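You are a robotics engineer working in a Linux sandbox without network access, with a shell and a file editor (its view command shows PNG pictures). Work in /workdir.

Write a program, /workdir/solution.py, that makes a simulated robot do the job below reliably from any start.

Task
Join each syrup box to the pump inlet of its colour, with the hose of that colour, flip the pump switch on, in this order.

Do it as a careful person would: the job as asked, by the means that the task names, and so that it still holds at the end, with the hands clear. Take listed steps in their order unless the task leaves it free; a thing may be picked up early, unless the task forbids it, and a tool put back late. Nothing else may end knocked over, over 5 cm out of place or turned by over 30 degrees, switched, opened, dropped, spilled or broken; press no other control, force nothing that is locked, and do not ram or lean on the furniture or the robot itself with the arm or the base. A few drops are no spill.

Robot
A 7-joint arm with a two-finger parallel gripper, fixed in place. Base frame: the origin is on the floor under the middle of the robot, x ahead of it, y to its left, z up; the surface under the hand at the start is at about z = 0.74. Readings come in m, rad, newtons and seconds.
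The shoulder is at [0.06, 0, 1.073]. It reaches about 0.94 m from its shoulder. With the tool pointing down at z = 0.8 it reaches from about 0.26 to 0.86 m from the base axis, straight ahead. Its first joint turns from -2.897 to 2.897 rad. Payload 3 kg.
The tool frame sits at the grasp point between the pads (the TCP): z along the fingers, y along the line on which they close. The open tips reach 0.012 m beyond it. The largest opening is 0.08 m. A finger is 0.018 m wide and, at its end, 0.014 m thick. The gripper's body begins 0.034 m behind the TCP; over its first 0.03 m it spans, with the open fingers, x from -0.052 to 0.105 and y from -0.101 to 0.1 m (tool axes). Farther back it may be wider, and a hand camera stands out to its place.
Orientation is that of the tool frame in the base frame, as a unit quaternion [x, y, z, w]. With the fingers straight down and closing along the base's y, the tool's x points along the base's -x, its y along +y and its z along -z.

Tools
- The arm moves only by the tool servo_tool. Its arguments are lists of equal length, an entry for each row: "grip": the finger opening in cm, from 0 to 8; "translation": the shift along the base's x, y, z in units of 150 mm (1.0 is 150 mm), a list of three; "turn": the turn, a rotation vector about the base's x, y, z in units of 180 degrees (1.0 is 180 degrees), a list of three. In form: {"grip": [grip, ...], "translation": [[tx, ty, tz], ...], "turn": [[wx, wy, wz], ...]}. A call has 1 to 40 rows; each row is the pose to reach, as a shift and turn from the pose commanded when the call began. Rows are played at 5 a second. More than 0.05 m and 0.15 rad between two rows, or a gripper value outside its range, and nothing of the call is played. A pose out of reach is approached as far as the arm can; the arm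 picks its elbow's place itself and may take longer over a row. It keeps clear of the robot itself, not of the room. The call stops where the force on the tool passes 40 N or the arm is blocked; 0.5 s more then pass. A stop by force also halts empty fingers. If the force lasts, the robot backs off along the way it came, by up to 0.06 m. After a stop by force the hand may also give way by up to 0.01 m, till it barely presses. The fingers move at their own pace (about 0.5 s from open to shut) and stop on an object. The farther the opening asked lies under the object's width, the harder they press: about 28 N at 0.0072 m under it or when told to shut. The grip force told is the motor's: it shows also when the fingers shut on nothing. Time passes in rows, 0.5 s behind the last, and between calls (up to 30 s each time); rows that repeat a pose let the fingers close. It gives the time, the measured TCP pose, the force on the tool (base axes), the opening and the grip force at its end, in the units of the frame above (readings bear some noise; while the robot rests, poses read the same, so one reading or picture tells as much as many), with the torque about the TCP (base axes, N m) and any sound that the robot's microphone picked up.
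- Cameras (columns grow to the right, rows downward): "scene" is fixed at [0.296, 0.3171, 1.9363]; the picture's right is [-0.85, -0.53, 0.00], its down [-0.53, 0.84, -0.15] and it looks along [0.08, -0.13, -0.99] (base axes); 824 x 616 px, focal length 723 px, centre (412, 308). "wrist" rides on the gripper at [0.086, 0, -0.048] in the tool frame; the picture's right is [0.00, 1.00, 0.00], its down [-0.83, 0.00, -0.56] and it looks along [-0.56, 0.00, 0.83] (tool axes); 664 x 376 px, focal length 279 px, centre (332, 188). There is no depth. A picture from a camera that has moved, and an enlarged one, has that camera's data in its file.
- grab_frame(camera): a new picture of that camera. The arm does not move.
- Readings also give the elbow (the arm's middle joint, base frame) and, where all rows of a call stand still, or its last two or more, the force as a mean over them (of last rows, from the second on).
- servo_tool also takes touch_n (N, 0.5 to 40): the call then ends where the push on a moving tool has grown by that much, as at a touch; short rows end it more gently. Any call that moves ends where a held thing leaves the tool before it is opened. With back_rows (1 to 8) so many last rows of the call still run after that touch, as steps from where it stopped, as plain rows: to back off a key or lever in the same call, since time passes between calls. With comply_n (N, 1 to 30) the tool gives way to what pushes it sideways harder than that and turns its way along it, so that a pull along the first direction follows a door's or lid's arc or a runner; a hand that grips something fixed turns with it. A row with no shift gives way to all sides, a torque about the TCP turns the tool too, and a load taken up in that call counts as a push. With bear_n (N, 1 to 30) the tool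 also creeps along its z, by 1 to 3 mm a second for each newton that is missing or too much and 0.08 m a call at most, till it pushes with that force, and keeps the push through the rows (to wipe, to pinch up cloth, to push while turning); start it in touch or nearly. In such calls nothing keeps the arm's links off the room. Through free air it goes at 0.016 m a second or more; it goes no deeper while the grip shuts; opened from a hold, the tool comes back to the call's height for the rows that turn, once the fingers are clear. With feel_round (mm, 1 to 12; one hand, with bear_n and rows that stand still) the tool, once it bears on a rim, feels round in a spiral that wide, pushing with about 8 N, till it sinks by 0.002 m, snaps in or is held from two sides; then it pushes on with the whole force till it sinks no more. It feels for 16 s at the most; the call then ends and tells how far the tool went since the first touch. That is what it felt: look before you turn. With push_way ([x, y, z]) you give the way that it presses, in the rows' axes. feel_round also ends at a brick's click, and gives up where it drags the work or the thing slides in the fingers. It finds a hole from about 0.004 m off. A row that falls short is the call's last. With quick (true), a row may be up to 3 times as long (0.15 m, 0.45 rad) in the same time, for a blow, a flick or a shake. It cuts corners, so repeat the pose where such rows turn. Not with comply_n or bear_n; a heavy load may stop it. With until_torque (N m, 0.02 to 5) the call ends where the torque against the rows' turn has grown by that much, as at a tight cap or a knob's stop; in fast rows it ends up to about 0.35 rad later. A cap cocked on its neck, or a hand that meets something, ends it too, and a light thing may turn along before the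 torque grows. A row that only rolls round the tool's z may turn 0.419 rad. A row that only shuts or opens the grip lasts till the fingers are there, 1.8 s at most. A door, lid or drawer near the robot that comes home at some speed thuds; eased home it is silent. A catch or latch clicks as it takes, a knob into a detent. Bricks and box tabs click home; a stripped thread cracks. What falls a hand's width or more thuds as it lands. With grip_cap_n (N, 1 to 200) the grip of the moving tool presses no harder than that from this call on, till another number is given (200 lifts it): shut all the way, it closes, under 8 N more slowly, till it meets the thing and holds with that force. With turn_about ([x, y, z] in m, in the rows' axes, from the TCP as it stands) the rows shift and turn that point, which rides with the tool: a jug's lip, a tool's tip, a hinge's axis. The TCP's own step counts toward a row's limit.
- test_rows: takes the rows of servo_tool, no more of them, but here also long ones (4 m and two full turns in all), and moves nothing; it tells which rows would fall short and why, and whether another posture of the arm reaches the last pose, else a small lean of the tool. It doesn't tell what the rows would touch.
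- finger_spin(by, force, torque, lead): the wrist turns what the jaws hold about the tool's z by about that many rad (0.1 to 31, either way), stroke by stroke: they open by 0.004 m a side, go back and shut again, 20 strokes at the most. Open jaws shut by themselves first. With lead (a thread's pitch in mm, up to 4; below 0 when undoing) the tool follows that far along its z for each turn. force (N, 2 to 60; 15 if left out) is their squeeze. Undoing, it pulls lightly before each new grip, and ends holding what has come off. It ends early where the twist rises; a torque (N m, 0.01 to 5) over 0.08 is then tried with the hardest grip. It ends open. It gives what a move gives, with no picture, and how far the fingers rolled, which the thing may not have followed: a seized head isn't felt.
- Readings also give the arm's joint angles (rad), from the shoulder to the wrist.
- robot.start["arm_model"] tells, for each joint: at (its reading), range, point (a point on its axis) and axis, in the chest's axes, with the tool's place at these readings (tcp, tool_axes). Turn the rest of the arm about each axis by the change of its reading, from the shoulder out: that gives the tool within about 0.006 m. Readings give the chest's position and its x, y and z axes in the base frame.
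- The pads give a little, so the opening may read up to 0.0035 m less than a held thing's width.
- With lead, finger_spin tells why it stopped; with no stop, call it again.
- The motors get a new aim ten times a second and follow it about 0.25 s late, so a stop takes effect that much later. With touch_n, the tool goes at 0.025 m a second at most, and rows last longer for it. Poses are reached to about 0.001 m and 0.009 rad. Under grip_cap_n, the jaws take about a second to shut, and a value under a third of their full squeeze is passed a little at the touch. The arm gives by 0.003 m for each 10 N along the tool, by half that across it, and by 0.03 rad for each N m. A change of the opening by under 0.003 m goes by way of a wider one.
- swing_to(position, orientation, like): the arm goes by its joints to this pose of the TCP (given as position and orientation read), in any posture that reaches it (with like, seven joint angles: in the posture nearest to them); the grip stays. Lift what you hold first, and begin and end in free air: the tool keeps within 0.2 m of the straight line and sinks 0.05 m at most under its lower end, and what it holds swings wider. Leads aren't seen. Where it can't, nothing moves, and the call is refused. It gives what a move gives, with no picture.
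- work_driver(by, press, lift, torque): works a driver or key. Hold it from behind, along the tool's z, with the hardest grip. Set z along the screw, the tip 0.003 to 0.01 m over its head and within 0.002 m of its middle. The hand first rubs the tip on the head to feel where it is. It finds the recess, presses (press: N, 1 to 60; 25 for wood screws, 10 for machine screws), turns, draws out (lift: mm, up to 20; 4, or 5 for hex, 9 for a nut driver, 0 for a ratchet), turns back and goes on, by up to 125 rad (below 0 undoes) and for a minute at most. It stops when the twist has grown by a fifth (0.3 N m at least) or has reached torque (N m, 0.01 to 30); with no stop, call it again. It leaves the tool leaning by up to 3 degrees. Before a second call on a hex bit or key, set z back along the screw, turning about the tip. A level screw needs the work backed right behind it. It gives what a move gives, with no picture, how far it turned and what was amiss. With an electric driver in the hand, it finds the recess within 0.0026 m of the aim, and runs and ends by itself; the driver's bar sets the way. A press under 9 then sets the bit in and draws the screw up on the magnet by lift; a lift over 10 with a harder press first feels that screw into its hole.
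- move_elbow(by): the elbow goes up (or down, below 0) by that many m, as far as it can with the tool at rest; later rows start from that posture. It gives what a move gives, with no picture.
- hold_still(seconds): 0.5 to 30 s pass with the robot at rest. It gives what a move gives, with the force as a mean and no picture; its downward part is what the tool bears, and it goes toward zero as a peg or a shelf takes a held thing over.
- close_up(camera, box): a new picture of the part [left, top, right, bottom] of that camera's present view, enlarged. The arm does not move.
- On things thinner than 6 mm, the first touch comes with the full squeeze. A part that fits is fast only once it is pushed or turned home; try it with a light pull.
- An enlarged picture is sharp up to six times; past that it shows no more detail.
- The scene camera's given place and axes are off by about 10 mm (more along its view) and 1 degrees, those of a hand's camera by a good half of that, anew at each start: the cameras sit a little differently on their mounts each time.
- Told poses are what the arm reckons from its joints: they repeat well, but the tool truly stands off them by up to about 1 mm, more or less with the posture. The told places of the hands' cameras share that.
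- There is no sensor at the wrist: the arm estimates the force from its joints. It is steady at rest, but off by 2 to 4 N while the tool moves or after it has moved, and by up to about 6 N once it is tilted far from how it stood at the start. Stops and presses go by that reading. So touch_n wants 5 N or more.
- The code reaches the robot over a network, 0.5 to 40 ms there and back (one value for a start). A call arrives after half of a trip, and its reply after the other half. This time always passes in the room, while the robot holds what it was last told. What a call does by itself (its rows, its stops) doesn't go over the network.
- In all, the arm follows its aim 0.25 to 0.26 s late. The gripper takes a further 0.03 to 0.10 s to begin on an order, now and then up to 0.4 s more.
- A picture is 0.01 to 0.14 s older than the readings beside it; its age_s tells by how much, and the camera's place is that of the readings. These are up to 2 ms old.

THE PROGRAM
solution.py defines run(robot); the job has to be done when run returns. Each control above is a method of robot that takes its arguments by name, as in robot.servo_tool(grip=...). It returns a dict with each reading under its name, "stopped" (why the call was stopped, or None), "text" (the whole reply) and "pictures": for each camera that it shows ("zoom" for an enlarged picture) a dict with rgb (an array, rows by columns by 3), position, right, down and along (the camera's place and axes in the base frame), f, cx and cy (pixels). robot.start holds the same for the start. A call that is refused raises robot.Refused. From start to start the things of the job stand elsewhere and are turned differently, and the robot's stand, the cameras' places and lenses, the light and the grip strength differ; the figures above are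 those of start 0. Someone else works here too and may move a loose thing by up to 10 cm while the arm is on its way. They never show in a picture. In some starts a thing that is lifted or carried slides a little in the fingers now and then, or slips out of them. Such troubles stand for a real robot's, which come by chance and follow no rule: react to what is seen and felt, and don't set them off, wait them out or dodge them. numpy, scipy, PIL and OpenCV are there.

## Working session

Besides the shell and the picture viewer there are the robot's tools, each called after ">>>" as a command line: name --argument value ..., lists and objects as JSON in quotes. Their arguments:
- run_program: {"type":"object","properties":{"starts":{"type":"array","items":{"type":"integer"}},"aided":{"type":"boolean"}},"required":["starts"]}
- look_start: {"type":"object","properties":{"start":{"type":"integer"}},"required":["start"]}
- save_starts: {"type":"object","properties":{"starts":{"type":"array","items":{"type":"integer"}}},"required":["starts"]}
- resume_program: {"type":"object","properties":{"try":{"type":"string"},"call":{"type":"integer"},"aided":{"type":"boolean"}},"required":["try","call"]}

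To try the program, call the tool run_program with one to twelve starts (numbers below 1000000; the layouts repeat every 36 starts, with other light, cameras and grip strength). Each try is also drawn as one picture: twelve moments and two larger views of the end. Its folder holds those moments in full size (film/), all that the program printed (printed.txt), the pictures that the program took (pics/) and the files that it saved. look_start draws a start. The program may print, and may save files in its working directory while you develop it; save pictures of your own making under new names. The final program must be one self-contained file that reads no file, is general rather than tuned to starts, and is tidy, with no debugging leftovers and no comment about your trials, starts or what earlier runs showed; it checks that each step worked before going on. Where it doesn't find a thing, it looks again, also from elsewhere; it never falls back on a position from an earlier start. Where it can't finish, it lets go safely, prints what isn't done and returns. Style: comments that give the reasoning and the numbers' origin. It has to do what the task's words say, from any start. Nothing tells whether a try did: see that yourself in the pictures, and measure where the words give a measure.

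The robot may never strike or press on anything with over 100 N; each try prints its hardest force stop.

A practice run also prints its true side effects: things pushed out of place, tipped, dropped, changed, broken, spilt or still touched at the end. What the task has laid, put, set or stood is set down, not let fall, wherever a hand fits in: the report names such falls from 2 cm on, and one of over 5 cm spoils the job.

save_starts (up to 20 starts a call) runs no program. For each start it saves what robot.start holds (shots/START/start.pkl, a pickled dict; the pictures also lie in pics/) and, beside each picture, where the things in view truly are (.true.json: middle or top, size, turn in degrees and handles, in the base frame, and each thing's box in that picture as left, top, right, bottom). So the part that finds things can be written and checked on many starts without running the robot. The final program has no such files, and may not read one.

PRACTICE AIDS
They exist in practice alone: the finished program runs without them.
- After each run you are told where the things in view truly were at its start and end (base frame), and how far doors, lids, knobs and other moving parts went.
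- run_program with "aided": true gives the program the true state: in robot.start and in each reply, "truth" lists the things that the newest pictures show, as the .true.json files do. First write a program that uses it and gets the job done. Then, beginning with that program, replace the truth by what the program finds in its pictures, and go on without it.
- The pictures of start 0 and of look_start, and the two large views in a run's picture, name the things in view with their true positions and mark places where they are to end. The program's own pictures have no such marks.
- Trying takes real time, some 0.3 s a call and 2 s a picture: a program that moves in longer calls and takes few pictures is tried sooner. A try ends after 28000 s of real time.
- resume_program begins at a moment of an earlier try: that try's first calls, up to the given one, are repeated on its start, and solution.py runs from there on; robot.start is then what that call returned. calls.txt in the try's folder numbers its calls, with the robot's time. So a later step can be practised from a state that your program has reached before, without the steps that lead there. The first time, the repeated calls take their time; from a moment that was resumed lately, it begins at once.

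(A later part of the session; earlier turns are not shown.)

```bash
cd /workdir && cat src/c_arm.py src/d_ring.py
```

```text
SHOULDER = np.array([0.06, 0.0, 1.073])
POINTING_DOWN = np.diag([-1.0, 1.0, -1.0])


def attitude(pose):
    return Rotation.from_euler("ZXY", pose[..., [3, 5, 4]] * [1, 1, -1]).as_matrix() @ POINTING_DOWN


def pose_at(position, yaw, tilt, roll=0.0):
    return np.array([*position, yaw, tilt, roll], float)


def pose_of(position, axes, near):
    yaw, roll, pitch = Rotation.from_matrix(axes @ POINTING_DOWN).as_euler("ZXY")
    return pose_at(position, near + wrap(yaw - near), -pitch, roll)


def shifted(pose, shift):
    return pose + np.r_[shift, 0, 0, 0]


def between(start, goal, metres, radians):
    change = goal - start
    count = max(np.linalg.norm(change[:3]) / metres, abs(change[3:]).sum() / radians, 1)
    return [start + change * f for f in np.linspace(0, 1, int(np.ceil(count)) + 1)[1:]]


class Joints:
    def __init__(self, start):
        model = start["arm_model"]
        chest, axes = np.array(start["chest position"]), np.array(start["chest axes"]).T
        self.zero = np.array(model["at"])
        self.low, self.high = np.array(model["range"]).T
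        self.low[3] += 0.3
        self.axes = np.array(model["axis"]) @ axes.T
        self.axes /= np.linalg.norm(self.axes, axis=1, keepdims=True)
        self.points = np.array(model["point"]) @ axes.T + chest
        self.tcp = axes @ model["tcp"] + chest
        self.tool = axes @ np.array(model["tool_axes"]).T

    def forward(self, angles):
        turns = Rotation.from_rotvec(self.axes * (angles - self.zero)[:, None]).as_matrix()
        rotation, shift = np.eye(3), np.zeros(3)
        axes, points = [], []
        for step, axis, point in zip(turns, self.axes, self.points):
            axes.append(rotation @ axis)
            points.append(rotation @ point + shift)
            shift = shift + rotation @ (point - step @ point)
            rotation = rotation @ step
        tcp = rotation @ self.tcp + shift
        return tcp, rotation @ self.tool, np.c_[np.cross(axes, tcp - np.array(points)), axes].T

    def solve(self, pose, like, liking, turn_weight=1e5):
        goal, angles = attitude(pose), like.copy()
        scale = np.array([1e6] * 3 + [turn_weight] * 3)
        for _ in range(50):
            tcp, tool, jacobian = self.forward(angles)
            error = np.r_[pose[:3] - tcp, Rotation.from_matrix(goal @ tool.T).as_rotvec()]
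            over = angles - np.clip(angles, self.low + 0.35, self.high - 0.35)
            step = np.linalg.solve(jacobian.T * scale @ jacobian + np.diag(liking + 30 * (over != 0) + 0.5),
                                   jacobian.T * scale @ error - liking * (angles - like) - 30 * over)
            angles = angles + step * min(1, 0.4 / abs(step).max())
            if abs(step).max() < 2e-3:
                break
        if np.linalg.norm(error[:3]) > 0.002 or turn_weight * error[3:] @ error[3:] > 40:
            return angles, -1.0
        return angles, np.minimum(angles - self.low, self.high - angles).min()

    def posture(self, poses, present):
        """Joint angles for the first pose from which the others follow, and their margin to the ends."""
        azimuth = np.arctan2(poses[0][1], poses[0][0] - SHOULDER[0])
        roll = azimuth - poses[0][3]
        best = (-np.inf, present, -1.0)
        for elbow, wrist in ((0, 0), (0.4, 1.2), (-0.4, -1.2), (-0.5, 2.3), (0.8, -2.0)):
            like = np.array([azimuth - elbow, 0.5, elbow, 2.0, wrist, 0.6, roll - wrist])
            first, margin = self.solve(poses[0], like, np.array([0, 0, 1.0, 0, 0.3, 0, 0]))
            angles = first
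            for pose in poses[1:]:
                angles, left = self.solve(pose, angles, np.ones(7))
                margin = min(margin, left)
            score = min(margin, 0.25) - 0.02 * np.linalg.norm(first - present) - 0.05 * first[2] ** 2
            if score > best[0]:
                best = (score, first, margin)
        return best[1:]


class Arm:
    def __init__(self, robot):
        self.robot, self.reply = robot, robot.start
        self.joints = Joints(robot.start)
        self.aim = np.zeros(6)
        self.aim = self.pose
        self.grip = min(robot.start["gripper_width"], 0.08)
        self.sounds = []

    @property
    def pose(self):
        axes = Rotation.from_quat(self.reply["orientation"]).as_matrix()
        return pose_of(self.reply["position"], axes, self.aim[3])

    @property
    def angles(self):
        return np.array(self.reply["joint angles"])

    @property
    def force(self):
        return np.array(self.reply["wrist_force"])

    @property
    def width(self):
        return self.reply["gripper_width"]

    def rows(self, poses):
        back = attitude(self.aim).T
        return dict(grip=[100 * self.grip] * len(poses),
                    translation=[((p[:3] - self.aim[:3]) / 0.15).tolist() for p in poses],
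                    turn=[(Rotation.from_matrix(attitude(p) @ back).as_rotvec() / np.pi).tolist()
                          for p in poses])

    def note(self, reply, goal):
        self.reply = reply
        if reply.get("heard"):
            self.sounds.append(str(reply["heard"]))
        arrived = not reply["stopped"] and not any("out of reach" in key for key in reply)
        self.aim = goal if arrived else self.pose
        DBG.arm(self)
        return arrived

    def play(self, poses, **options):
        for k in range(0, len(poses), 20):
            part = poses[k:k + 20]
            if not self.note(self.robot.servo_tool(**self.rows(part), **options), part[-1]):
                return False
        return True

    def move(self, *goals, speed=0.12, grip=None, **options):
        if grip is not None:
            self.grip = grip
        poses = []
        for start, goal in zip((self.aim,) + goals, goals):
            poses += between(start, goal, speed / 5, 0.14)
        return self.play(poses, **options)

        self.grip = opening
        self.play([self.aim])

    def reaches(self, *poses):
        return self.joints.posture(poses, self.angles)[1] > 0.06

    def swing(self, goal, then=(), stride=1.0, steer=None):
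        start = self.angles
        end, margin = self.joints.posture([goal, *then], start)
        if margin <= 0:
            raise Trouble("a pose is out of reach")
        count = max(np.linalg.norm(goal[:3] - self.aim[:3]) / 0.3, abs(end - start).max() / 1.5) / stride
        origin = self.aim
        DBG.log('swing %.1f' % count, np.round(end, 1), 'margin %.2f' % margin)
        for share in np.linspace(0, 1, int(count) + 2)[1:]:
            pose, like = origin + (goal - origin) * share, start + (end - start) * share
            if share < 1:
                like, _ = self.joints.solve(steer(pose) if steer else pose, like, np.ones(7), turn_weight=10)
                pose = pose_of(*self.joints.forward(like)[:2], pose[3])
            orientation = Rotation.from_matrix(attitude(pose)).as_quat()
            try:
                reply = self.robot.swing_to(position=pose[:3].tolist(), orientation=orientation.tolist(),
                                            like=like.tolist())
            except self.robot.Refused as refusal:
                DBG.log('refused', refusal)
                if share < 1:
                    continue
                raise Trouble(f"a swing was refused: {refusal}")
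            if not self.note(reply, pose):
                raise Trouble("a swing was stopped")




def circle(radius, count):
    angles = np.arange(count) * 2 * np.pi / count
    return radius * np.stack([0 * angles, np.cos(angles), np.sin(angles)], -1)


def find_rings(view, face, radius, depth, side, turns=(0.0,), count=1):
    """The clearest white rings near a face, each as (colour inside, its frame, pixels on the line)."""
    scale = view.f / np.linalg.norm(face.world([0, np.mean(side), PORT_Z]) - view.origin)
    lines = cv2.morphologyEx(view.image.min(-1), cv2.MORPH_TOPHAT, disc(max(int(0.004 * scale) | 1, 5)))
    soft = cv2.GaussianBlur(np.minimum(lines / 0.2, 1), (0, 0), 0.001 * scale)
    centres = face.world(grid(np.arange(*depth, 0.002), np.arange(*side, 0.0015), [PORT_Z]))
    yaws, scores = face.yaw + np.array(turns), []
    for yaw in yaws:
        around = [view.sample(soft, centres[:, None] + circle(share * radius, points) @ turn(UP, yaw).T).mean(1)
                  for share, points in ((1.0, 24), (0.7, 12), (1.25, 12))]
        scores.append(around[0] - 0.5 * (around[1] + around[2]))
    yaws, scores = yaws[np.argmax(scores, 0)], np.max(scores, 0)
    pixels, rings = view.project(centres), []
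    while len(rings) < count and scores.max() > 0.08:
        best = scores.argmax()
        ring = Frame(centres[best], yaws[best])
        hue, saturation, value = np.median(
            view.sample(view.hsv, ring.world(circle(0.7 * radius, 24) + PORT_Z * UP), cv2.INTER_NEAREST), 0)
        DBG.rings.append((round(float(scores.max()), 2), int(hue), round(float(saturation), 2), round(float(value), 2)))
        label = label_of(hue, saturation * value)
        colour = next((colour for colour in HUES if LABELS[colour] == label), None)
        rings.append((colour, ring, ring_pixels(view, lines, ring, radius)))
        scores[np.linalg.norm(pixels - pixels[best], axis=1) < 1.4 * radius * scale] = 0
    return rings


def ring_pixels(view, lines, face, radius):
    centre = face.world(PORT_Z * UP)
    radii = radius + np.linspace(-0.0035, 0.0035, 57)
    spokes = circle(1.0, 60) @ face.axes.T
    profiles = view.sample(lines, centre + spokes[:, None] * radii[:, None])
    peak = profiles.max(1, keepdims=True)
    weight = np.maximum(profiles - 0.6 * peak, 0) + 1e-9
    at = weight @ radii / weight.sum(1)
    spread = np.sqrt(np.maximum(weight @ radii ** 2 / weight.sum(1) - at ** 2, 0))
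    good = (peak[:, 0] > 0.06) & (spread < 0.0006)
    return view.project(centre + spokes * at[:, None])[good]


def ring_misfit(view, pixels, face, radius, z=PORT_Z):
    centre = face.world(z * UP)
    return np.linalg.norm(view.on_plane(pixels, centre, face.axes[:, 0]) - centre, axis=1) - radius
```

```bash
cd /workdir && cat src/e_map.py src/f_station.py
```

```text
class Plug:
    def __init__(self, centre, yaw, pitch=0.0):
        self.centre, self.yaw, self.pitch = np.array(centre, float), yaw, pitch
        self.axes = turn(UP, yaw) @ turn((0, -1, 0), pitch)

    def outline(self, view):
        rims = circle(1.04 * PLUG_RADIUS, 16)
        points = np.r_[rims + [PLUG_HALF, 0, 0], rims - [PLUG_HALF, 0, 0]] @ self.axes.T + self.centre
        pixels = view.project(points)
        return pixels[cv2.convexHull(pixels.astype(np.float32), returnPoints=False)[:, 0]]


def sides_of(polygon):
    along = np.roll(polygon, -1, 0) - polygon
    normals = along[:, ::-1] * [1, -1] / (np.linalg.norm(along, axis=1, keepdims=True) + 1e-9)
    return normals * np.sign(((polygon - polygon.mean(0)) * normals).sum(1, keepdims=True))


def fit_plug(views, colour, plug):
    scales = [view.f / np.linalg.norm(plug.centre - view.origin) / 1000 for view in views]
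    kin = [LABELS[other] for other in HUES if HUES[other] == HUES[colour]]
    masks = [np.float32(np.isin(view.labels(int(2 * scale) | 1), kin)) for view, scale in zip(views, scales)]
    values = np.array([*plug.centre, plug.yaw, 0.0, 0.0])
    for span in (5.0, 3.0, 1.5):
        edges = []
        for view, mask, scale in zip(views, masks, scales):
            polygon = Plug(values[:3], *values[3:5]).outline(view)
            points, normals = [], []
            for a, b, normal in zip(polygon, np.roll(polygon, -1, 0), sides_of(polygon)):
                count = int(np.linalg.norm(b - a) / scale / 1.5) + 1
                points += [a + (b - a) * (k + 0.5) / count for k in range(count)]
                normals += [normal] * count
            steps = np.linspace(-span, span, 41) * scale
            lines = np.array(points)[:, None] + np.array(normals)[:, None] * steps[:, None]
            inside = cv2.remap(mask, np.float32(lines - 0.5), None, cv2.INTER_LINEAR) > 0.5
            last = 40 - inside[:, ::-1].argmax(1)
            good = inside.any(1) & (last < 38) & (last > 2)
            edges.append(lines[good, last[good]])

        def misfit(trial):
            errors = [[(trial[2] - TABLE - PLUG_RADIUS) / 0.002, trial[4] / 0.1, trial[5] / 0.3]]
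            for view, pixels, scale in zip(views, edges, scales):
                polygon = Plug(trial[:3], *trial[3:5]).outline(view)
                normals = sides_of(polygon)
                errors.append((pixels @ normals.T - (polygon * normals).sum(1)).max(1) / scale - trial[5])
            return np.concatenate(errors)

        result = least_squares(misfit, values, loss="cauchy", f_scale=span / 5,
                               x_scale=[1e-3] * 3 + [0.05, 0.05, 1], diff_step=1e-6, max_nfev=25)
        values = result.x
    agreeing = (abs(result.fun) < 0.6).sum() / len(views)
    DBG.log('fit', colour, np.round(values[:3], 4), np.round(np.degrees(values[3:5]), 1), 'bias %.2f' % values[5], 'n', [len(e) for e in edges], 'agree', agreeing)
    return Plug(values[:3], *values[3:5]) if agreeing > 25 else None


def plug_in(body, hose, place):
    """The plugs in a map of 1 mm cells; place() turns cells into points of the room."""
    thick = cv2.morphologyEx(cv2.morphologyEx(np.uint8(body), cv2.MORPH_CLOSE, disc(5)), cv2.MORPH_OPEN, disc(13))
    count, parts = cv2.connectedComponents(thick)
    strand = place(np.argwhere(hose & (cv2.dilate(thick, disc(7)) == 0)))
    plugs = []
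    for part in range(1, count):
        points = place(np.argwhere(parts == part))
        centre = points.mean(0)
        spreads, axes = np.linalg.eigh(np.cov(points[:, :2].T))
        width, length = np.sqrt(12 * spreads)
        if not (0.021 < length < 0.042 and 0.011 < width < 0.022):
            continue
        axis = np.r_[axes[:, 1], 0]
        behind = PLUG_HALF + FERRULE_LENGTH + 0.004
        ahead, astern = [(np.linalg.norm(strand - centre - way * behind * axis, axis=1) < 0.009).sum()
                         for way in (1, -1)]
        if max(ahead, astern) > 15 + 1.5 * min(ahead, astern):
            axis = axis if astern > ahead else -axis
            plugs.append(Plug(centre, np.arctan2(axis[1], axis[0])))
    return plugs


def find_edge(views, row):
    depths, line = np.arange(-0.31, -0.17, 0.001), np.arange(-0.1, 0.1, 0.002)
    strengths = []
    for view in views:
        points = grid(depths, line + row.local(view.origin)[1], [TABLE]).reshape(len(depths), -1, 3)
        profile = np.median(view.sample(view.image, row.world(points)), 1)
        strengths.append(np.linalg.norm(profile[4:] - profile[:-4], axis=1))
    return depths[2 + np.min(strengths, 0).argmax()]


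class TableMap:
    CORNER = np.array([-0.33, -0.66])
    SHAPE = (450, 1320)
    LYING = TABLE + PLUG_RADIUS - 0.001

    def __init__(self, views, station):
        self.row, self.views = station.row, views
        cells = grid(*map(np.arange, self.SHAPE)).reshape(*self.SHAPE, 2)
        points = self.place(cells)
        self.open = self.row.local(points)[..., 0] > station.edge - 0.002
        self.labels = [view.labels() for view in views]
        for view, labels in zip(views, self.labels):
            for frame, near, far, half, top in station.solids():
                corners = frame.world(grid([near - 0.003, far], [-half - 0.004, half + 0.004], [TABLE, top + 0.004]))
                cv2.fillConvexPoly(labels, cv2.convexHull(np.clip(view.project(corners), -9e3, 9e3).astype(np.int32)), UNSEEN)
        flat = self.agreed(points, self.labels) * self.open
        self.lying = flat
        # What the table's level explains is struck from the pictures, so that it casts no ghosts higher up.
        rest = []
        for view, labels in zip(views, self.labels):
            explained = np.zeros_like(labels)
            columns, rows = np.clip(view.project(points[flat > BARE]).astype(int), 0, view.size - 1).T
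            explained[rows, columns] = 1
            rest.append(np.where(cv2.dilate(explained, disc(3)), BARE, labels).astype(np.uint8))
        self.raised = np.zeros_like(flat)
        for height in np.arange(0.008, 0.05, 0.008):
            level = self.agreed(points + height * UP, rest, both=True) * self.open
            level *= cv2.morphologyEx(np.uint8(level > BARE), cv2.MORPH_OPEN, disc(3))
            self.raised = np.maximum(self.raised, level)

    def agreed(self, points, labels, both=False):
        seen = np.array([view.sample(image, points, cv2.INTER_NEAREST)
                         for view, image in zip(self.views, labels)])
        most = seen.max(0)
        same = ((seen == most) | (seen == UNSEEN)).all(0)
        return most * (same & ((seen > UNSEEN).sum(0) > both))

    def place(self, cells):
        flat = cells / 1000 + self.CORNER
        return self.row.world(np.concatenate([flat, np.full(flat.shape[:-1] + (1,), self.LYING)], -1))

    def read(self, image, points):
        cells = np.round((self.row.local(points)[..., :2] - self.CORNER) * 1000).astype(int)
        return image[tuple(np.moveaxis(np.clip(cells, 0, np.array(self.SHAPE) - 1), -1, 0))]

    def cells_of(self, colour):
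        return (self.lying == LABELS[colour]) | (self.raised == LABELS[colour])

    def plugs(self, colour):
        return plug_in(self.lying == LABELS[colour], self.cells_of(colour), self.place)

    def room(self, colour):
        """The distance (m) from each cell to the hoses of other colours."""
        others = np.any([self.cells_of(other) for other in HUES if other != colour], 0)
        others = cv2.morphologyEx(np.uint8(others), cv2.MORPH_OPEN, disc(3))
        return np.minimum(cv2.distanceTransform(1 - others, cv2.DIST_L2, 3) / 1000, 0.1)

    def trace(self, colour):
        """Points along the middle of a hose, 5 mm apart."""
        depth = cv2.distanceTransform(np.uint8(self.cells_of(colour)), cv2.DIST_L2, 3)
        cells = np.argwhere(depth > 1.5)
        nodes, taken = [], np.zeros(self.SHAPE, np.uint8)
        for cell in cells[np.argsort(-depth[tuple(cells.T)])]:
            if not taken[tuple(cell)]:
                nodes.append(cell)
                cv2.circle(taken, cell[::-1].tolist(), int(depth[tuple(cell)]) + 4, 1, -1)
        if len(nodes) < 4:
            return np.zeros((0, 3))
        points = self.place(np.array(nodes))
        gaps = cdist(points, points)
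        lengths, before = dijkstra(minimum_spanning_tree(gaps * (gaps < 0.09)), directed=False,
                                   return_predecessors=True)
        first, last = np.unravel_index(np.where(np.isfinite(lengths), lengths, 0).argmax(), lengths.shape)
        chain = [last]
        while chain[-1] != first:
            chain.append(before[first, chain[-1]])
        arc = lengths[last, chain]
        steps = np.arange(0, arc[-1], 0.005)
        return np.stack([np.interp(steps, arc, values) for values in points[chain].T], -1)


HAND = np.concatenate([
    grid([-0.02, 0.02], np.linspace(-0.1, 0.1, 21), [-0.037]),
    grid([-0.03, 0.03], np.linspace(-0.1, 0.1, 11), [-0.07, -0.1]),
    grid([-0.052], [-0.02, 0, 0.02], [-0.045, -0.085]),
    grid([0.07, 0.105], [-0.015, 0.015], [-0.053, -0.085]),
    grid([-0.009, 0.009], [-0.028, 0.028], [0.012]),
    circle(0.05, 8)[:, ::-1] - 0.11 * UP,
])


def hand_at(poses):
    return HAND @ np.swapaxes(attitude(poses), -1, -2) + poses[..., None, :3]


class Station:
    def __init__(self, row):
        self.row, self.edge = row, None
        self.ports, self.seated = {}, set()

    def solids(self, plugs=False):
        solids = [(self.row, 0, PUMP_DEPTH, PUMP_HALF, PUMP_TOP)]
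        solids += [(face, 0, BOX_DEPTH, BOX_HALF, BOX_TOP)
                   for (_, kind), face in self.ports.items() if kind == "box"]
        if plugs:
            solids += [(self.ports[port], -0.045, 0, 0.009, PORT_Z + 0.009) for port in self.seated]
        return solids

    def gap(self, points, plugs=False):
        gap = np.inf
        for frame, near, far, half, top in self.solids(plugs):
            u, v, z = np.moveaxis(frame.local(points), -1, 0)
            gap = np.minimum(gap, np.maximum(np.maximum(near - u, u - far), np.maximum(abs(v) - half, z - top)))
        return gap

    def clearance(self, poses, plugs=True):
        return self.gap(hand_at(poses), plugs).min(-1)

    def kept_off(self, pose):
        while self.clearance(pose) < 0.02:
            pose = shifted(pose, -0.005 * self.row.axes[:, 0])
        return pose

    def pose(self, u, v, z, yaw, tilt):
        return pose_at(self.row.world([u, v, z]), self.row.yaw + np.radians(yaw), np.radians(tilt))

    def side_of(self, colour):
        return np.sign(self.row.local(self.ports[colour, "box"].origin)[1])


class Eyes:
    def __init__(self, robot, arm):
        self.robot, self.arm = robot, arm
        self.white, self.mount = None, np.zeros(6)
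        self.lens = View(robot.start["pictures"]["wrist"])
        start = arm.pose
        self.lens_origin = (self.lens.told_origin - start[:3]) @ attitude(start)
        self.lens_axes = attitude(start).T @ self.lens.told_axes

    def look(self):
        picture = self.robot.grab_frame(camera="wrist")["pictures"]["wrist"]
        return View(picture, self.white, self.mount)

    def look_at(self, points, margin):
        pose, lens = self.arm.pose, self.lens
        lens.told_origin = pose[:3] + attitude(pose) @ self.lens_origin
        lens.told_axes = attitude(pose) @ self.lens_axes
        lens.remount(self.mount)
        pixels = lens.project(np.atleast_2d(points))
        spare = margin * lens.f / np.linalg.norm(np.atleast_2d(points).mean(0) - lens.origin)
        size = lens.size * np.clip(((np.ptp(pixels, axis=0) + 2 * spare) / lens.size).max(), 0.2, 1)
        corner = np.clip((pixels.max(0) + pixels.min(0) - size) / 2, 0, lens.size - size)
        reply = self.robot.close_up(camera="wrist", box=[int(x) for x in (*corner, *(corner + size))])
        return View(reply["pictures"]["zoom"], self.white, self.mount)

    def go(self, pose, then=()):
        arm = self.arm
        if arm.aim[2] < CRUISE - 0.01 and not arm.move(shifted(arm.aim, (CRUISE - arm.aim[2]) * UP), speed=0.2):
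            arm.swing(shifted(arm.aim, (CRUISE - arm.aim[2]) * UP), stride=0.3)
        if pose[2] >= CRUISE:
            return arm.swing(pose, then)
        arm.swing(shifted(pose, (CRUISE - pose[2]) * UP), [pose, *then])
        if not arm.move(pose, speed=0.2):
            arm.swing(pose, then, stride=0.3)

    def go_near(self, pose):
        for _ in range(15):
            if self.arm.reaches(pose):
                break
            outward = (pose[:3] - SHOULDER) * [1, 1, 0]
            distance = np.linalg.norm(outward)
            pose = shifted(pose, 0.02 * outward / distance * np.sign(0.5 - distance))
        self.go(pose)


CRUISE = 0.94


def locate_row(robot, eyes):
    views = [View(picture) for picture in robot.start["pictures"].values()]
    for azimuth in np.radians([0, 45, -45, None or 0]):
        score, row = find_row(views)
        if score > 1.2:
            return row
        eyes.go(pose_at(0.4 * heading(azimuth) + 1.2 * UP, azimuth, 0.0))
        views += [eyes.look(), View(robot.grab_frame(camera="scene")["pictures"]["scene"])]
    raise Trouble("the pump and the boxes were not found")


def calibrate(eyes, station):
    sightings = []
    for place in ((-0.07, 0, 0.97, 0, -15), (-0.12, -0.1, 0.95, 40, 5), (-0.12, 0.1, 0.95, -40, 5),
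                  (-0.10, 0, 0.86, 0, 15)):
        eyes.go_near(station.pose(*place))
        if eyes.white is None:
            view = eyes.look()
            table = station.row.world(grid(np.linspace(-0.19, -0.06, 20), np.linspace(-0.25, 0.25, 50), [TABLE]))
            eyes.white = np.median(view.sample(view.rgb, table), 0)
        view = eyes.look_at(station.row.world([[0, -PUMP_HALF, PORT_Z], [0, PUMP_HALF, PORT_Z]]), 0.035)
        rings = find_rings(view, station.row, INLET_RING, (-0.05, 0.05), (-0.15, 0.15), count=6)
        sightings += [(view, *ring) for ring in rings if ring[0] and len(ring[2]) > 35]
    centres = {colour: [face.origin for _, seen, face, _ in sightings if seen == colour] for colour in HUES}
    if min(map(len, centres.values())) < 2:
        raise Trouble("not all inlets were found")
    centres = {colour: np.median(found, 0) for colour, found in centres.items()}
    order = sorted(HUES, key=lambda colour: station.row.local(centres[colour])[1])
    slots = dict(zip(order, INLET_SLOTS))

    def inlet(values, colour):
        return Frame(Frame(values[6:8], values[8]).world([0, slots[colour], 0]), values[8])

    def misfit(values):
        errors = [values[:6] / np.repeat([0.01, 0.02], 3)]
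        for view, colour, _, pixels in sightings:
            view.remount(values[:6])
            errors.append(1000 * ring_misfit(view, pixels, inlet(values, colour), INLET_RING))
        return np.concatenate(errors)

    guess = np.r_[np.zeros(6), np.mean(list(centres.values()), 0)[:2], station.row.yaw]
    result = least_squares(misfit, guess, loss="soft_l1", f_scale=0.3, x_scale=1e-3)
    DBG.log('cal', len(sightings), np.round(result.x[:3] * 1e3, 1), np.round(np.degrees(result.x[3:6]), 2), result.x[6:], np.median(abs(result.fun)), eyes.white)
    if np.median(abs(result.fun)) > 0.4:
        raise Trouble("the inlets do not fit one pump")
    eyes.mount, station.row = result.x[:6], Frame(result.x[6:8], result.x[8])
    station.ports.update({(colour, "inlet"): inlet(result.x, colour) for colour in HUES})


def measure_boxes(eyes, station, side):
    row, found = station.row, {}
    for u, v, z in ((-0.12, 0.26, 0.95), (-0.16, 0.33, 0.95), (-0.09, 0.2, 0.94)):
        eyes.go_near(station.pose(u, side * v, z, 0, 10))
        view = eyes.look_at(row.world([[0, side * 0.15, PORT_Z], [0, side * 0.45, PORT_Z]]), 0.03)
        for colour, face, pixels in find_rings(view, row, BOX_RING, (-0.11, 0.03), sorted((side * 0.14, side * 0.48)),
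                                               side * np.radians([0, 20]), count=4):
            if colour and colour not in found and len(pixels) > 35:
                fit = least_squares(lambda p: 1000 * ring_misfit(view, pixels, Frame(p[:2], p[2]), BOX_RING),
                                    [*face.origin[:2], face.yaw], loss="soft_l1", f_scale=0.2, x_scale=1e-3)
                if np.median(abs(fit.fun)) < 0.3:
                    found[colour] = Frame(fit.x[:2], fit.x[2])
                DBG.log('box', colour, len(pixels), np.round(row.local([*fit.x[:2], 0])[:2], 4), 'yaw %.1f' % np.degrees(fit.x[2] - row.yaw), 'med %.2f' % np.median(abs(fit.fun)))
        station.ports.update({(colour, "box"): face for colour, face in found.items()})
        done = [colour for colour, kind in station.seated if kind == "box" and station.side_of(colour) == side]
        if len(found) + len(done) >= 3:
            return
    raise Trouble("not all boxes were found")


def survey(eyes, station, side):
    views = []
    places = [station.pose(-0.17, side * 0.14, 1.03, 0, -13), station.pose(-0.08, side * 0.28, 1.03, 0, -25)]
    for pose in sorted(places, key=lambda pose: np.linalg.norm(pose[:3] - eyes.arm.aim[:3])):
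        eyes.go_near(pose)
        views.append(eyes.look())
    if station.edge is None:
        station.edge = find_edge(views, station.row)
        DBG.log('edge', station.edge)
    table = TableMap(views, station)
    DBG.map(table, station)
    return table
```

```bash
cd /workdir && cat src/g_plan.py src/h_job.py src/dbg.py
```

```text
TILTS = {"inlet": np.radians(20), "box": np.radians(29)}
GRIP_BEHIND = 0.0125
OPENING = 0.026
HOSE_LENGTH = 0.45
FOOTPRINT = grid(np.linspace(-0.013, 0.013, 7), np.linspace(-0.025, 0.025, 13), [0.0])
UNDER_CAMERA = grid([-0.125, -0.11, -0.095], [-0.012, 0, 0.012], [0.0])


def grips_at(points, yaws, tilt, behind=0.0):
    """Poses with the finger tips 1 mm over the table and the TCP so far behind these points."""
    yaws = np.asarray(yaws, float)
    poses = np.zeros(yaws.shape + (6,))
    poses[..., 0] = points[..., 0] - behind * np.cos(yaws)
    poses[..., 1] = points[..., 1] - behind * np.sin(yaws)
    poses[..., 2] = TABLE + 0.001 + 0.009 * np.sin(tilt) + 0.012 * np.cos(tilt)
    poses[..., 3], poses[..., 4] = yaws, tilt
    return poses


def room_under(table, room, poses, shape):
    axes = Rotation.from_euler("z", poses[..., 3:4]).as_matrix()
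    return table.read(room, shape @ np.swapaxes(axes, -1, -2) + poses[..., None, :3]).min(-1)


def shortfall(value, wanted):
    return np.maximum(1 - value / wanted, 0)


class Planner:
    def __init__(self, arm, station):
        self.arm, self.station = arm, station
        self.setbacks, self.failed = dict.fromkeys(HUES, 0), []
        self.random = np.random.default_rng(0)

    def natural(self, yaw, colour):
        """The yaw counted so that the turn to the port undoes the hose's bend and winds no loop."""
        middle = self.station.row.yaw + self.station.side_of(colour) * np.radians(30)
        return middle + wrap(yaw - middle)

    def urgency(self, colour, kind):
        v = abs(self.station.row.local(self.station.ports[colour, kind].origin)[1])
        return (-10 * v if kind == "inlet" else 5 * v) + 0.5 * self.setbacks[colour]

    def free_end(self, table, colour):
        """The hose's line up to the end that is to be joined next, the plug there and its port."""
        station, line = self.station, table.trace(colour)
        if len(line) < 6:
            return None
        inlet = station.ports[colour, "inlet"]
        held = [kind for kind in TILTS if (colour, kind) in station.seated]
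        home = station.ports[colour, held[0]] if held else inlet
        first, last = np.linalg.norm(line[[0, -1], :2] - home.origin[:2], axis=1)
        if (first > last) == bool(held):
            line = line[::-1]
        plugs = [plug for plug in table.plugs(colour) if np.linalg.norm(plug.centre - line[-1]) < 0.03]
        return line, plugs[0] if plugs else None, "box" if held == ["inlet"] else "inlet"

    def pick_cost(self, table, colour, plug, kind):
        pose = grips_at(plug.centre, self.natural(plug.yaw, colour), TILTS[kind], GRIP_BEHIND)
        room = table.room(colour)
        clearance, beside = self.station.clearance(pose), room_under(table, room, pose, FOOTPRINT)
        tried = sum(np.linalg.norm(plug.centre - spot) < 0.012 for spot in self.failed)
        DBG.log('pick?', colour, kind, np.round(self.station.row.local(plug.centre)[:2], 3), 'yaw %.0f' % np.degrees(pose[3] - self.station.row.yaw), 'clear %.3f beside %.3f' % (clearance, beside), tried, self.arm.reaches(shifted(pose, 0.1 * UP), pose))
        if clearance < 0.004 or beside < 0.001 or tried > 1 or not self.arm.reaches(shifted(pose, 0.1 * UP), pose):
            return np.inf
        return (self.urgency(colour, kind) + shortfall(beside, 0.008)
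                + 0.3 * shortfall(room_under(table, room, pose, UNDER_CAMERA), 0.005))

    def hose_grips(self, table, colour, line, room):
        indices, poses, costs = [], [], []
        for k in range(max(len(line) - 50, 4), len(line) - 1):
            back, front = line[max(k - 4, 0)], line[min(k + 4, len(line) - 1)]
            along = line[min(k + 2, len(line) - 1)] - line[k - 2]
            bend = 1 - np.linalg.norm(front - back) / (0.005 * (min(k + 4, len(line) - 1) - max(k - 4, 0)))
            near = line[k] + grid([-0.002, 0, 0.002], [-0.002, 0, 0.002], [0])
            lying = (table.read(table.lying, near) == LABELS[colour]).mean()
            for way, skew, tilt in grid([-1, 0, 1], np.radians([-20, 0, 20]), np.radians([0, 25])):
                yaw = wrap(np.arctan2(along[1], along[0]) - self.station.row.yaw) + way * np.pi + skew
                if abs(yaw) < np.radians(115):
                    indices.append(k)
                    poses.append(grips_at(line[k], self.station.row.yaw + yaw, tilt, 0.007 * tilt))
                    costs.append(4 * bend + 1.5 * (1 - lying) + abs(skew) + 0.5 * tilt + 0.05 * abs(yaw))
        indices, poses, costs = np.array(indices), np.array(poses), np.array(costs)
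        beside = room_under(table, room, poses, FOOTPRINT)
        inside = self.station.row.local(poses[:, :3])[:, 0] - self.station.edge
        costs += shortfall(beside, 0.006) + 3 * (beside < 0.001) + shortfall(inside, 0.015)
        costs += [sum(np.linalg.norm(pose[:2] - spot[:2]) < 0.015 for spot in self.failed) for pose in poses]
        good = self.station.clearance(poses) > 0.006
        return indices[good], poses[good], costs[good]

    def shift(self, table, colour, line, plug, kind):
        """A grip on the hose and a pose to take it to, so that its plug comes to lie free."""
        station, row, room = self.station, self.station.row, table.room(colour)
        held = [station.ports[port] for port in station.seated if port[0] == colour]
        root = held[0].world([-0.04, 0, line[0, 2]]) if held else line[0]
        arc = np.linalg.norm(line[0] - root) + 0.005 * np.arange(len(line))
        missing = 0.0
        if plug is None:
            along = line[-1] - line[-5]
            yaw = np.arctan2(along[1], along[0])
            if row.local(line[-1])[0] < station.edge + 0.015:
                missing = np.clip(HOSE_LENGTH - 0.03 - arc[-1], 0.02, 0.2)
            plug = Plug(line[-1] + missing * heading(yaw), yaw)
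        places = grid(np.arange(station.edge + 0.02, -0.05, 0.0125),
                      row.local(plug.centre)[1] + np.arange(-0.2, 0.21, 0.025), np.radians(np.arange(-120, 121, 15)))
        turns = places[:, 2]
        centres = row.world(np.c_[places[:, :2], np.full(len(places), plug.centre[2])])
        picks = grips_at(centres, self.natural(plug.yaw + turns, colour), TILTS[kind], GRIP_BEHIND)
        before, after = plug.centre - root, centres - root
        swung = wrap(np.arctan2(after[:, 1], after[:, 0]) - np.arctan2(before[1], before[0]))
        span = np.linalg.norm(after, axis=1) - np.linalg.norm(before)
        radius = np.linalg.norm(picks[:, :2] - SHOULDER[:2], axis=1)
        facing = picks[:, 3] - np.arctan2(picks[:, 1], picks[:, 0])
        moved = np.linalg.norm(centres - plug.centre, axis=1)
        costs = (3 * shortfall(station.clearance(picks), 0.03)
                 + 2.5 * shortfall(room_under(table, room, picks, FOOTPRINT), 0.02)
                 + 2 * shortfall(places[:, 0] - station.edge, 0.055)
                 + 30 * np.maximum(abs(radius - 0.53) - 0.21, 0)
                 + 3 * np.maximum(-np.radians(100) - facing, 0) + 3 * np.maximum(facing - np.radians(150), 0)
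                 + 1.2 * abs(turns - swung * (1.4 if held else 1.0)) + 12 * np.maximum(-span, 0)
                 + 3 * moved + 2 * (moved < 0.02)
                 + 0.15 * self.setbacks[colour] * self.random.standard_normal(len(places)))
        indices, grips, grip_costs = self.hose_grips(table, colour, line, room)
        if not len(indices):
            return None
        grip_costs += 12 * (arc[-1] - arc[indices])
        plans = []
        for g in np.argsort(grip_costs)[:60]:
            t = np.argsort(costs)[:200]
            spin = Rotation.from_euler("z", turns[t, None])
            goals = np.tile(grips[g], (len(t), 1))
            goals[:, :2] = (centres[t] + spin.apply(grips[g, :3] - plug.centre))[:, :2]
            goals[:, 3] += turns[t]
            total = grip_costs[g] + costs[t] + 0.7 * shortfall(room_under(table, room, goals, FOOTPRINT), 0.005)
            total += shortfall(row.local(goals[:, :3])[:, 0] - station.edge, 0.02)
            total[station.clearance(goals) < 0.008] = np.inf
            if held:
                total[np.linalg.norm(goals[:, :2] - root[:2], axis=1) > 0.95 * arc[indices[g]]] = np.inf
            plans += [(total[k], grips[g], goals[k], places[t[k]]) for k in np.argsort(total)[:3] if total[k] < np.inf]
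        for cost, grip, goal, place in sorted(plans, key=lambda plan: plan[0])[:40]:
            if self.arm.reaches(shifted(grip, 0.08 * UP), grip) and self.arm.reaches(goal):
                DBG.log('shift?', colour, 'cost %.1f' % cost, 'missing %.2f' % missing, 'plug', np.round(row.local(plug.centre)[:2], 3), '%.0f' % np.degrees(plug.yaw - row.yaw), 'to', np.round(place[:2], 3), 'turn %.0f' % np.degrees(place[2]), 'grip', np.round(row.local(grip[:3])[:2], 3), np.round(np.degrees([grip[3] - row.yaw, grip[4]])))
                return cost + self.urgency(colour, kind), grip, goal, 0.05 + 0.4 * missing
        return None


CARRY = 0.835


class Job:
    def __init__(self, robot):
        self.robot, self.arm = robot, Arm(robot)
        self.eyes = DBG.eyes = Eyes(robot, self.arm)
        self.station = self.planner = None
        self.taken_from, self.switched = None, False

    def set_up(self):
        self.arm.set_grip(OPENING)
        self.station = Station(locate_row(self.robot, self.eyes))
        self.planner = Planner(self.arm, self.station)
        calibrate(self.eyes, self.station)
        for side in (-1, 1):
            measure_boxes(self.eyes, self.station, side)

    def colours(self, side):
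        return [colour for colour in HUES if self.station.side_of(colour) == side]

    def square_up(self, side):
        station, arm, row = self.station, self.arm, self.station.row
        for _ in range(4):
            faces = [station.ports[colour, "box"] for colour in self.colours(side)]
            poses = [pose_at(face.world([-GRIP_BEHIND - PLUG_HALF, 0, PORT_Z + PLUG_RADIUS]), face.yaw, TILTS["box"])
                     for face in faces]
            if station.clearance(np.array(poses), plugs=False).min() > 0.003:
                return
            face = max(faces, key=lambda face: abs(row.local(face.origin)[1]))
            skew = side * (face.yaw - row.yaw)
            if skew > np.radians(14):
                spot, way = face.world([0, side * 0.032, 0.815]), heading(face.yaw + side * np.radians(50))
                length = min((skew - np.radians(11)) / 6.9, 0.03)
            else:
                spot, way = face.world([0, side * 0.014 * np.sign(skew), 0.815]), heading(face.yaw)
                length = np.clip(-0.014 - row.local(face.origin)[0], 0.003, 0.03)
            DBG.log('push', side, np.degrees(skew), length)
            touch = pose_at(spot - row.axes @ [0.015, side * 0.014 * np.sign(skew), 0], row.yaw, np.radians(45))
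            start = shifted(touch, -0.012 * row.axes[:, 0])
            arm.set_grip(0.0)
            self.eyes.go(start, [shifted(touch, length * way)])
            arm.move(touch, shifted(touch, (length + 0.002) * way), speed=0.015, touch_n=28)
            arm.move(shifted(arm.aim, -0.025 * row.axes[:, 0]), speed=0.05)
            arm.set_grip(OPENING)
            measure_boxes(self.eyes, station, side)

    def lower(self, pose):
        """Goes down to a pose at the table; tells by how much something stopped it short."""
        arm = self.arm
        if not arm.move(shifted(pose, 0.02 * UP), speed=0.1):
            raise Trouble("the way down was blocked")
        arm.move(pose, speed=0.015, touch_n=6)
        return arm.pose[2] - pose[2]

    def take_plug(self, colour, plug, kind):
        arm, eyes = self.arm, self.eyes
        pose = grips_at(plug.centre, self.planner.natural(plug.yaw, colour), TILTS[kind], GRIP_BEHIND)
        eyes.go(shifted(pose, 0.115 * UP), [pose])
        views = [eyes.look_at(plug.centre, 0.03)]
        if not arm.move(shifted(pose, 0.045 * UP), speed=0.15):
            raise Trouble("the way down was blocked")
        views.append(eyes.look_at(plug.centre, 0.03))
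        fitted = fit_plug(views, colour, plug)
        if fitted is None or np.linalg.norm(fitted.centre - plug.centre) > 0.012:
            raise Trouble("the plug is not where it was seen")
        if fitted.pitch > np.radians(8) or fitted.pitch < np.radians(-15):
            raise Trouble("the plug lies too steeply")
        tilt = min(TILTS[kind] + fitted.pitch, np.radians(32))
        pose = grips_at(fitted.centre, pose[3] + wrap(fitted.yaw - pose[3]), tilt, GRIP_BEHIND)
        pose[2] = max(pose[2], (fitted.centre - GRIP_BEHIND * fitted.axes[:, 0])[2] + 0.007)
        if self.lower(pose) > 0.0025:
            raise Trouble("the fingers came down on something")
        arm.set_grip(0.0)
        self.taken_from = pose
        if not 0.0125 < arm.width < 0.0175:
            raise Trouble("the fingers did not close on the plug alone")
        pose = arm.pose
        front = (fitted.centre + PLUG_HALF * fitted.axes[:, 0] - pose[:3]) @ attitude(pose) * [1, 0, 1]
        return front, max(pose[4] - fitted.pitch, TILTS[kind] - np.radians(0.5))

    def carry(self, goal, then=()):
        arm = self.arm
        if arm.aim[2] < CARRY and not arm.move(shifted(arm.aim, (CARRY - arm.aim[2]) * UP), speed=0.08):
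            raise Trouble("lifting was stopped")
        arm.swing(goal, then, stride=0.33, steer=self.station.kept_off)
        if arm.width < 0.0125:
            raise Trouble("the plug slipped out")

    def aim_at(self, port):
        """The port's middle as the hand's camera sees it from just before it."""
        face = self.station.ports[port]
        radius = INLET_RING if port[1] == "inlet" else BOX_RING
        centre = face.world(PORT_Z * UP)
        view = self.eyes.look_at(centre, 0.028)
        for _, _, pixels in find_rings(view, face, radius, (-0.006, 0.007), (-0.006, 0.007)):
            if len(pixels) >= 15:
                def misfit(shift):
                    moved = Frame(face.world(shift), face.yaw)
                    return 1000 * np.r_[ring_misfit(view, pixels, moved, radius, PORT_Z + shift[2]),
                                        shift * [0.5, 0.1, 0.3]]
                fit = least_squares(misfit, np.zeros(3), loss="cauchy", f_scale=0.3, x_scale=1e-3)
                DBG.log('aim', port, len(pixels), np.round(fit.x * 1e3, 1), (abs(fit.fun) < 0.3).sum())
                if (abs(fit.fun) < 0.3).sum() >= 15:
                    return centre + face.axes @ fit.x
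        return None

    def push_home(self, flush, way):
        arm = self.arm
        heard = len(arm.sounds)
        rest = arm.force @ way
        arm.move(shifted(flush, -0.006 * way), speed=0.01, touch_n=10)
        for _ in range(10):
            if "snap" in " ".join(arm.sounds[heard:]):
                return True
            if rest - arm.force @ way > 19 or (arm.pose - flush)[:3] @ way > 0.008:
                break
            arm.move(shifted(arm.aim, 0.002 * way))
        return "snap" in " ".join(arm.sounds[heard:])

    def join(self, colour, plug, kind):
        arm, port = self.arm, (colour, kind)
        face = self.station.ports[port]
        way = face.axes[:, 0]
        front, tilt = self.take_plug(colour, plug, kind)
        DBG.hand(self, 'held')
        flush = pose_at(face.world(PORT_Z * UP), face.yaw, tilt)
        flush = shifted(flush, -attitude(flush) @ front)
        self.carry(shifted(flush, 0.052 * UP - 0.048 * way), [shifted(flush, -0.02 * way), shifted(flush, 0.01 * way)])
        DBG.hand(self, 'carried')
        seen = self.aim_at(port)
        if seen is not None:
            flush = shifted(flush, seen - face.world(PORT_Z * UP))
        elif kind == "box":
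            raise Trouble("the box is not where it was")
        before = shifted(flush, -(TIP_LENGTH + 0.006) * way)
        if not arm.move(shifted(before, 0.025 * UP), before, before, speed=0.06):
            raise Trouble("the way to the port was blocked")
        if not self.push_home(flush, way):
            DBG.hand(self, 'stuck')
            arm.move(shifted(flush, -(TIP_LENGTH + 0.002) * way), speed=0.02)
            heard = len(arm.sounds)
            arm.play([arm.aim] * 4, bear_n=10, feel_round=5, push_way=way.tolist())
            arm.aim = arm.pose
            found = shifted(arm.aim, ((flush - arm.aim)[:3] @ way) * way)
            if "snap" not in " ".join(arm.sounds[heard:]) and not self.push_home(found, way):
                DBG.hand(self, 'stuck')
                arm.move(shifted(arm.pose, -0.025 * way), speed=0.03)
                raise Trouble("the plug did not latch")
        self.station.seated.add(port)
        self.taken_from = None
        arm.move(arm.pose)
        arm.set_grip(0.023)
        arm.move(shifted(arm.aim, 0.04 * UP - 0.008 * way), speed=0.08)
        arm.grip = OPENING
        DBG.log('SEATED', port)

    def shift_hose(self, grip, goal, lift):
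        arm = self.arm
        self.eyes.go(shifted(grip, 0.06 * UP), [grip])
        if self.lower(grip) > 0.004:
            raise Trouble("the fingers came down on something")
        arm.set_grip(0.0)
        if arm.width < 0.003:
            raise Trouble("the fingers missed the hose")
        self.taken_from = grip
        if not arm.move(shifted(grip, lift * UP), speed=0.08):
            raise Trouble("lifting was stopped")
        arm.swing(shifted(goal, lift * UP), [goal], stride=0.33, steer=self.station.kept_off)
        self.taken_from = goal
        self.let_go()

    def let_go(self):
        arm, place = self.arm, self.taken_from
        self.taken_from = None
        try:
            if place is not None and arm.width > 0.003:
                if np.linalg.norm((place - arm.aim)[:2]) > 0.01:
                    arm.move(shifted(arm.aim, max(CARRY - arm.aim[2], 0) * UP), speed=0.08)
                    arm.swing(shifted(place, 0.05 * UP), [place], stride=0.33, steer=self.station.kept_off)
                self.lower(shifted(place, 0.001 * UP))
        except Trouble:
            arm.move(shifted(arm.aim, (TABLE + 0.017 - arm.aim[2]) * UP), speed=0.025, touch_n=6)
        arm.set_grip(OPENING)
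        arm.move(shifted(arm.aim, 0.03 * UP), speed=0.08)

    def check_seated(self, table, side):
        for port in [port for port in self.station.seated if self.station.side_of(port[0]) == side]:
            body = self.station.ports[port].world(grid([-0.027, -0.024, -0.021], [-0.003, 0, 0.003], [PORT_Z + 0.004]))
            shown = []
            for view in table.views:
                hue, saturation, value = np.median(view.sample(view.hsv, body, cv2.INTER_NEAREST), 0)
                card = all(low < x < high for x, (low, high) in zip((hue, saturation, value), CARDBOARD))
                shown.append(saturation > 0.22 and label_of(hue, saturation * value) == LABELS[port[0]] and not card)
            if not all(shown):
                DBG.log('shown', port, shown)
            if not any(shown):
                self.station.seated.discard(port)

    def step(self, side):
        """Looks at one side of the table and does the next thing there; tells whether all is joined."""
        station, planner = self.station, self.planner
        table = survey(self.eyes, station, side)
        self.check_seated(table, side)
        left = {colour: sum((colour, kind) not in station.seated for kind in TILTS) for colour in self.colours(side)}
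        if not any(left.values()):
            return True
        most = max(count + 0.0 for colour, count in left.items())
        ends = {colour: planner.free_end(table, colour) for colour in left if left[colour] == most}
        ends = {colour: end for colour, end in ends.items() if end}
        costs = {colour: planner.pick_cost(table, colour, plug, kind)
                 for colour, (_, plug, kind) in ends.items() if plug}
        spot = None
        try:
            if costs and min(costs.values()) < np.inf:
                colour = min(costs, key=costs.get)
                _, plug, kind = ends[colour]
                spot = plug.centre
                DBG.log('JOIN', colour, kind)
                self.join(colour, plug, kind)
                planner.setbacks[colour] = 0
                return False
            plans = {colour: planner.shift(table, colour, *end) for colour, end in ends.items()}
            plans = {colour: plan for colour, plan in plans.items() if plan}
            if not plans:
                raise RuntimeError("no plan")
            colour = min(plans, key=lambda colour: plans[colour][0])
            spot = plans[colour][1][:3]
            planner.setbacks[colour] += 1
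            DBG.log('SHIFT', colour)
            self.shift_hose(*plans[colour][1:])
        except Trouble as trouble:
            DBG.log('TROUBLE', trouble)
            planner.failed.append(spot)
            planner.setbacks[colour] += 1
            self.let_go()
            if "box" in str(trouble):
                measure_boxes(self.eyes, station, side)
                self.square_up(side)
        return False

    def find_knob(self):
        row = self.station.row
        self.eyes.go_near(self.station.pose(0.02, 0, 0.96, 0, -12))
        top = grid(np.arange(0.0, 0.06, 0.0005), np.arange(-0.05, 0.05, 0.0005), [KNOB_TOP])
        view = self.eyes.look_at(row.world(top[[0, -1]]), 0.01)
        red = top[view.sample(view.labels(), row.world(top).reshape(120, -1, 3), cv2.INTER_NEAREST).ravel() == LABELS["red"]]
        if len(red) < 300:
            raise Trouble("the switch was not found")
        DBG.log('knob', len(red), np.percentile(red[:, 0], [2, 98]), np.median(red[:, 1]))
        return np.percentile(red[:, 0], 98) - 0.009, np.median(red[:, 1])

    def switch_on(self):
        arm, station = self.arm, self.station
        for _ in range(3):
            u, v = self.find_knob()
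            if v < -0.012:
                self.switched = True
                return
            around = station.pose(u, v, PUMP_TOP + 0.017, 0, 0)
            self.eyes.go(shifted(around, 0.03 * UP), [around])
            if arm.move(around, speed=0.025, touch_n=6):
                arm.move(station.pose(u, -0.023, around[2], 0, 0), speed=0.012, touch_n=14)
                arm.move(shifted(arm.pose, 0.004 * station.row.axes[:, 1]))


KNOB_TOP = 0.856


def run(robot):
    job = Job(robot)
    job.set_up()
    for side in (1, -1):
        job.square_up(side)
    for side in (1, -1):
        for _ in range(DBG.steps):
            if job.step(side):
                break
    print(len(job.station.seated), job.arm.sounds)
    job.switch_on()


import pickle as _pk
class DBG:
    n = 0
    rings = []
    verbose = True
    @staticmethod
    def arm(a):
        l = a.reply
        if DBG.verbose:
            p = a.pose
            DBG.log('  t%.1f' % l['t'], np.round(p[:3], 4).tolist(), np.round(np.degrees(p[3:]), 1).tolist(), 'F', l['wrist_force'], 'w', l['gripper_width'], 'q', np.round(l['joint angles'], 1).tolist(), (l['stopped'] or '')[:75], l.get('heard', ''), l.get('the tool went since the first touch', ''), *[v for k, v in l.items() if 'out of reach' in k])
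    @staticmethod
    def log(*a):
        with open('log.txt', 'a') as f: print(*a, file=f)
    @staticmethod
    def save(name, obj):
        _pk.dump(obj, open('d%03d_%s.pkl' % (DBG.n, name), 'wb')); DBG.n += 1


def _dbgmap(table, station):
    cols = {'red': (0, 0, 255), 'brown': (30, 60, 110), 'orange': (0, 140, 255), 'yellow': (0, 220, 220), 'green': (0, 170, 0), 'blue': (255, 80, 0)}
    pts = table.place(grid(*map(np.arange, table.SHAPE)).reshape(*table.SHAPE, 2))
    v = table.views[0]
    real = np.clip(v.sample(v.image, pts)[..., ::-1] * 190, 0, 255).astype(np.uint8)
    im = np.full(table.SHAPE + (3,), 235, np.uint8); im[~table.open] = 150
    cell = lambda p: tuple(int(a) for a in ((table.row.local(p)[:2] - table.CORNER) * 1000)[::-1])
    for c, k in LABELS.items():
        im[table.raised == k] = np.array(cols[c]) // 2 + 110
        im[table.lying == k] = cols[c]
    for c in LABELS:
        for p in table.trace(c): cv2.circle(im, cell(p), 1, (0, 0, 0), -1)
        for p in table.plugs(c): cv2.arrowedLine(im, cell(p.centre), cell(p.centre + 0.035 * heading(p.yaw)), (0, 0, 0), 2)
    side = np.sign(table.row.local(v.origin)[1]); cut = slice(500, 1260) if side > 0 else slice(60, 820)
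    cv2.imwrite('m%03d.png' % DBG.n, np.hstack([real[50:380, cut][::-1, ::-1], im[50:380, cut][::-1, ::-1]]))
    DBG.log('MAP m%03d' % DBG.n)
    DBG.save('map', ([dict(rgb=v.rgb, position=v.told_origin, right=v.told_axes[:, 0], down=v.told_axes[:, 1], along=v.told_axes[:, 2], f=v.f, cx=v.centre[0], cy=v.centre[1]) for v in table.views], v.white, DBG.eyes.mount, (station.row.origin, station.row.yaw), station.edge, {k: (f.origin, f.yaw) for k, f in station.ports.items()}, set(station.seated)))
DBG.map = _dbgmap


DBG.steps = 14
def _dbghand(job, name):
    P = job.robot.close_up(camera='wrist', box=[249, 270, 415, 364])['pictures']['zoom']
    cv2.imwrite('h%03d_%s.png' % (DBG.n, name), P['rgb'][::2, ::2, ::-1]); DBG.n += 1
DBG.hand = _dbghand
```

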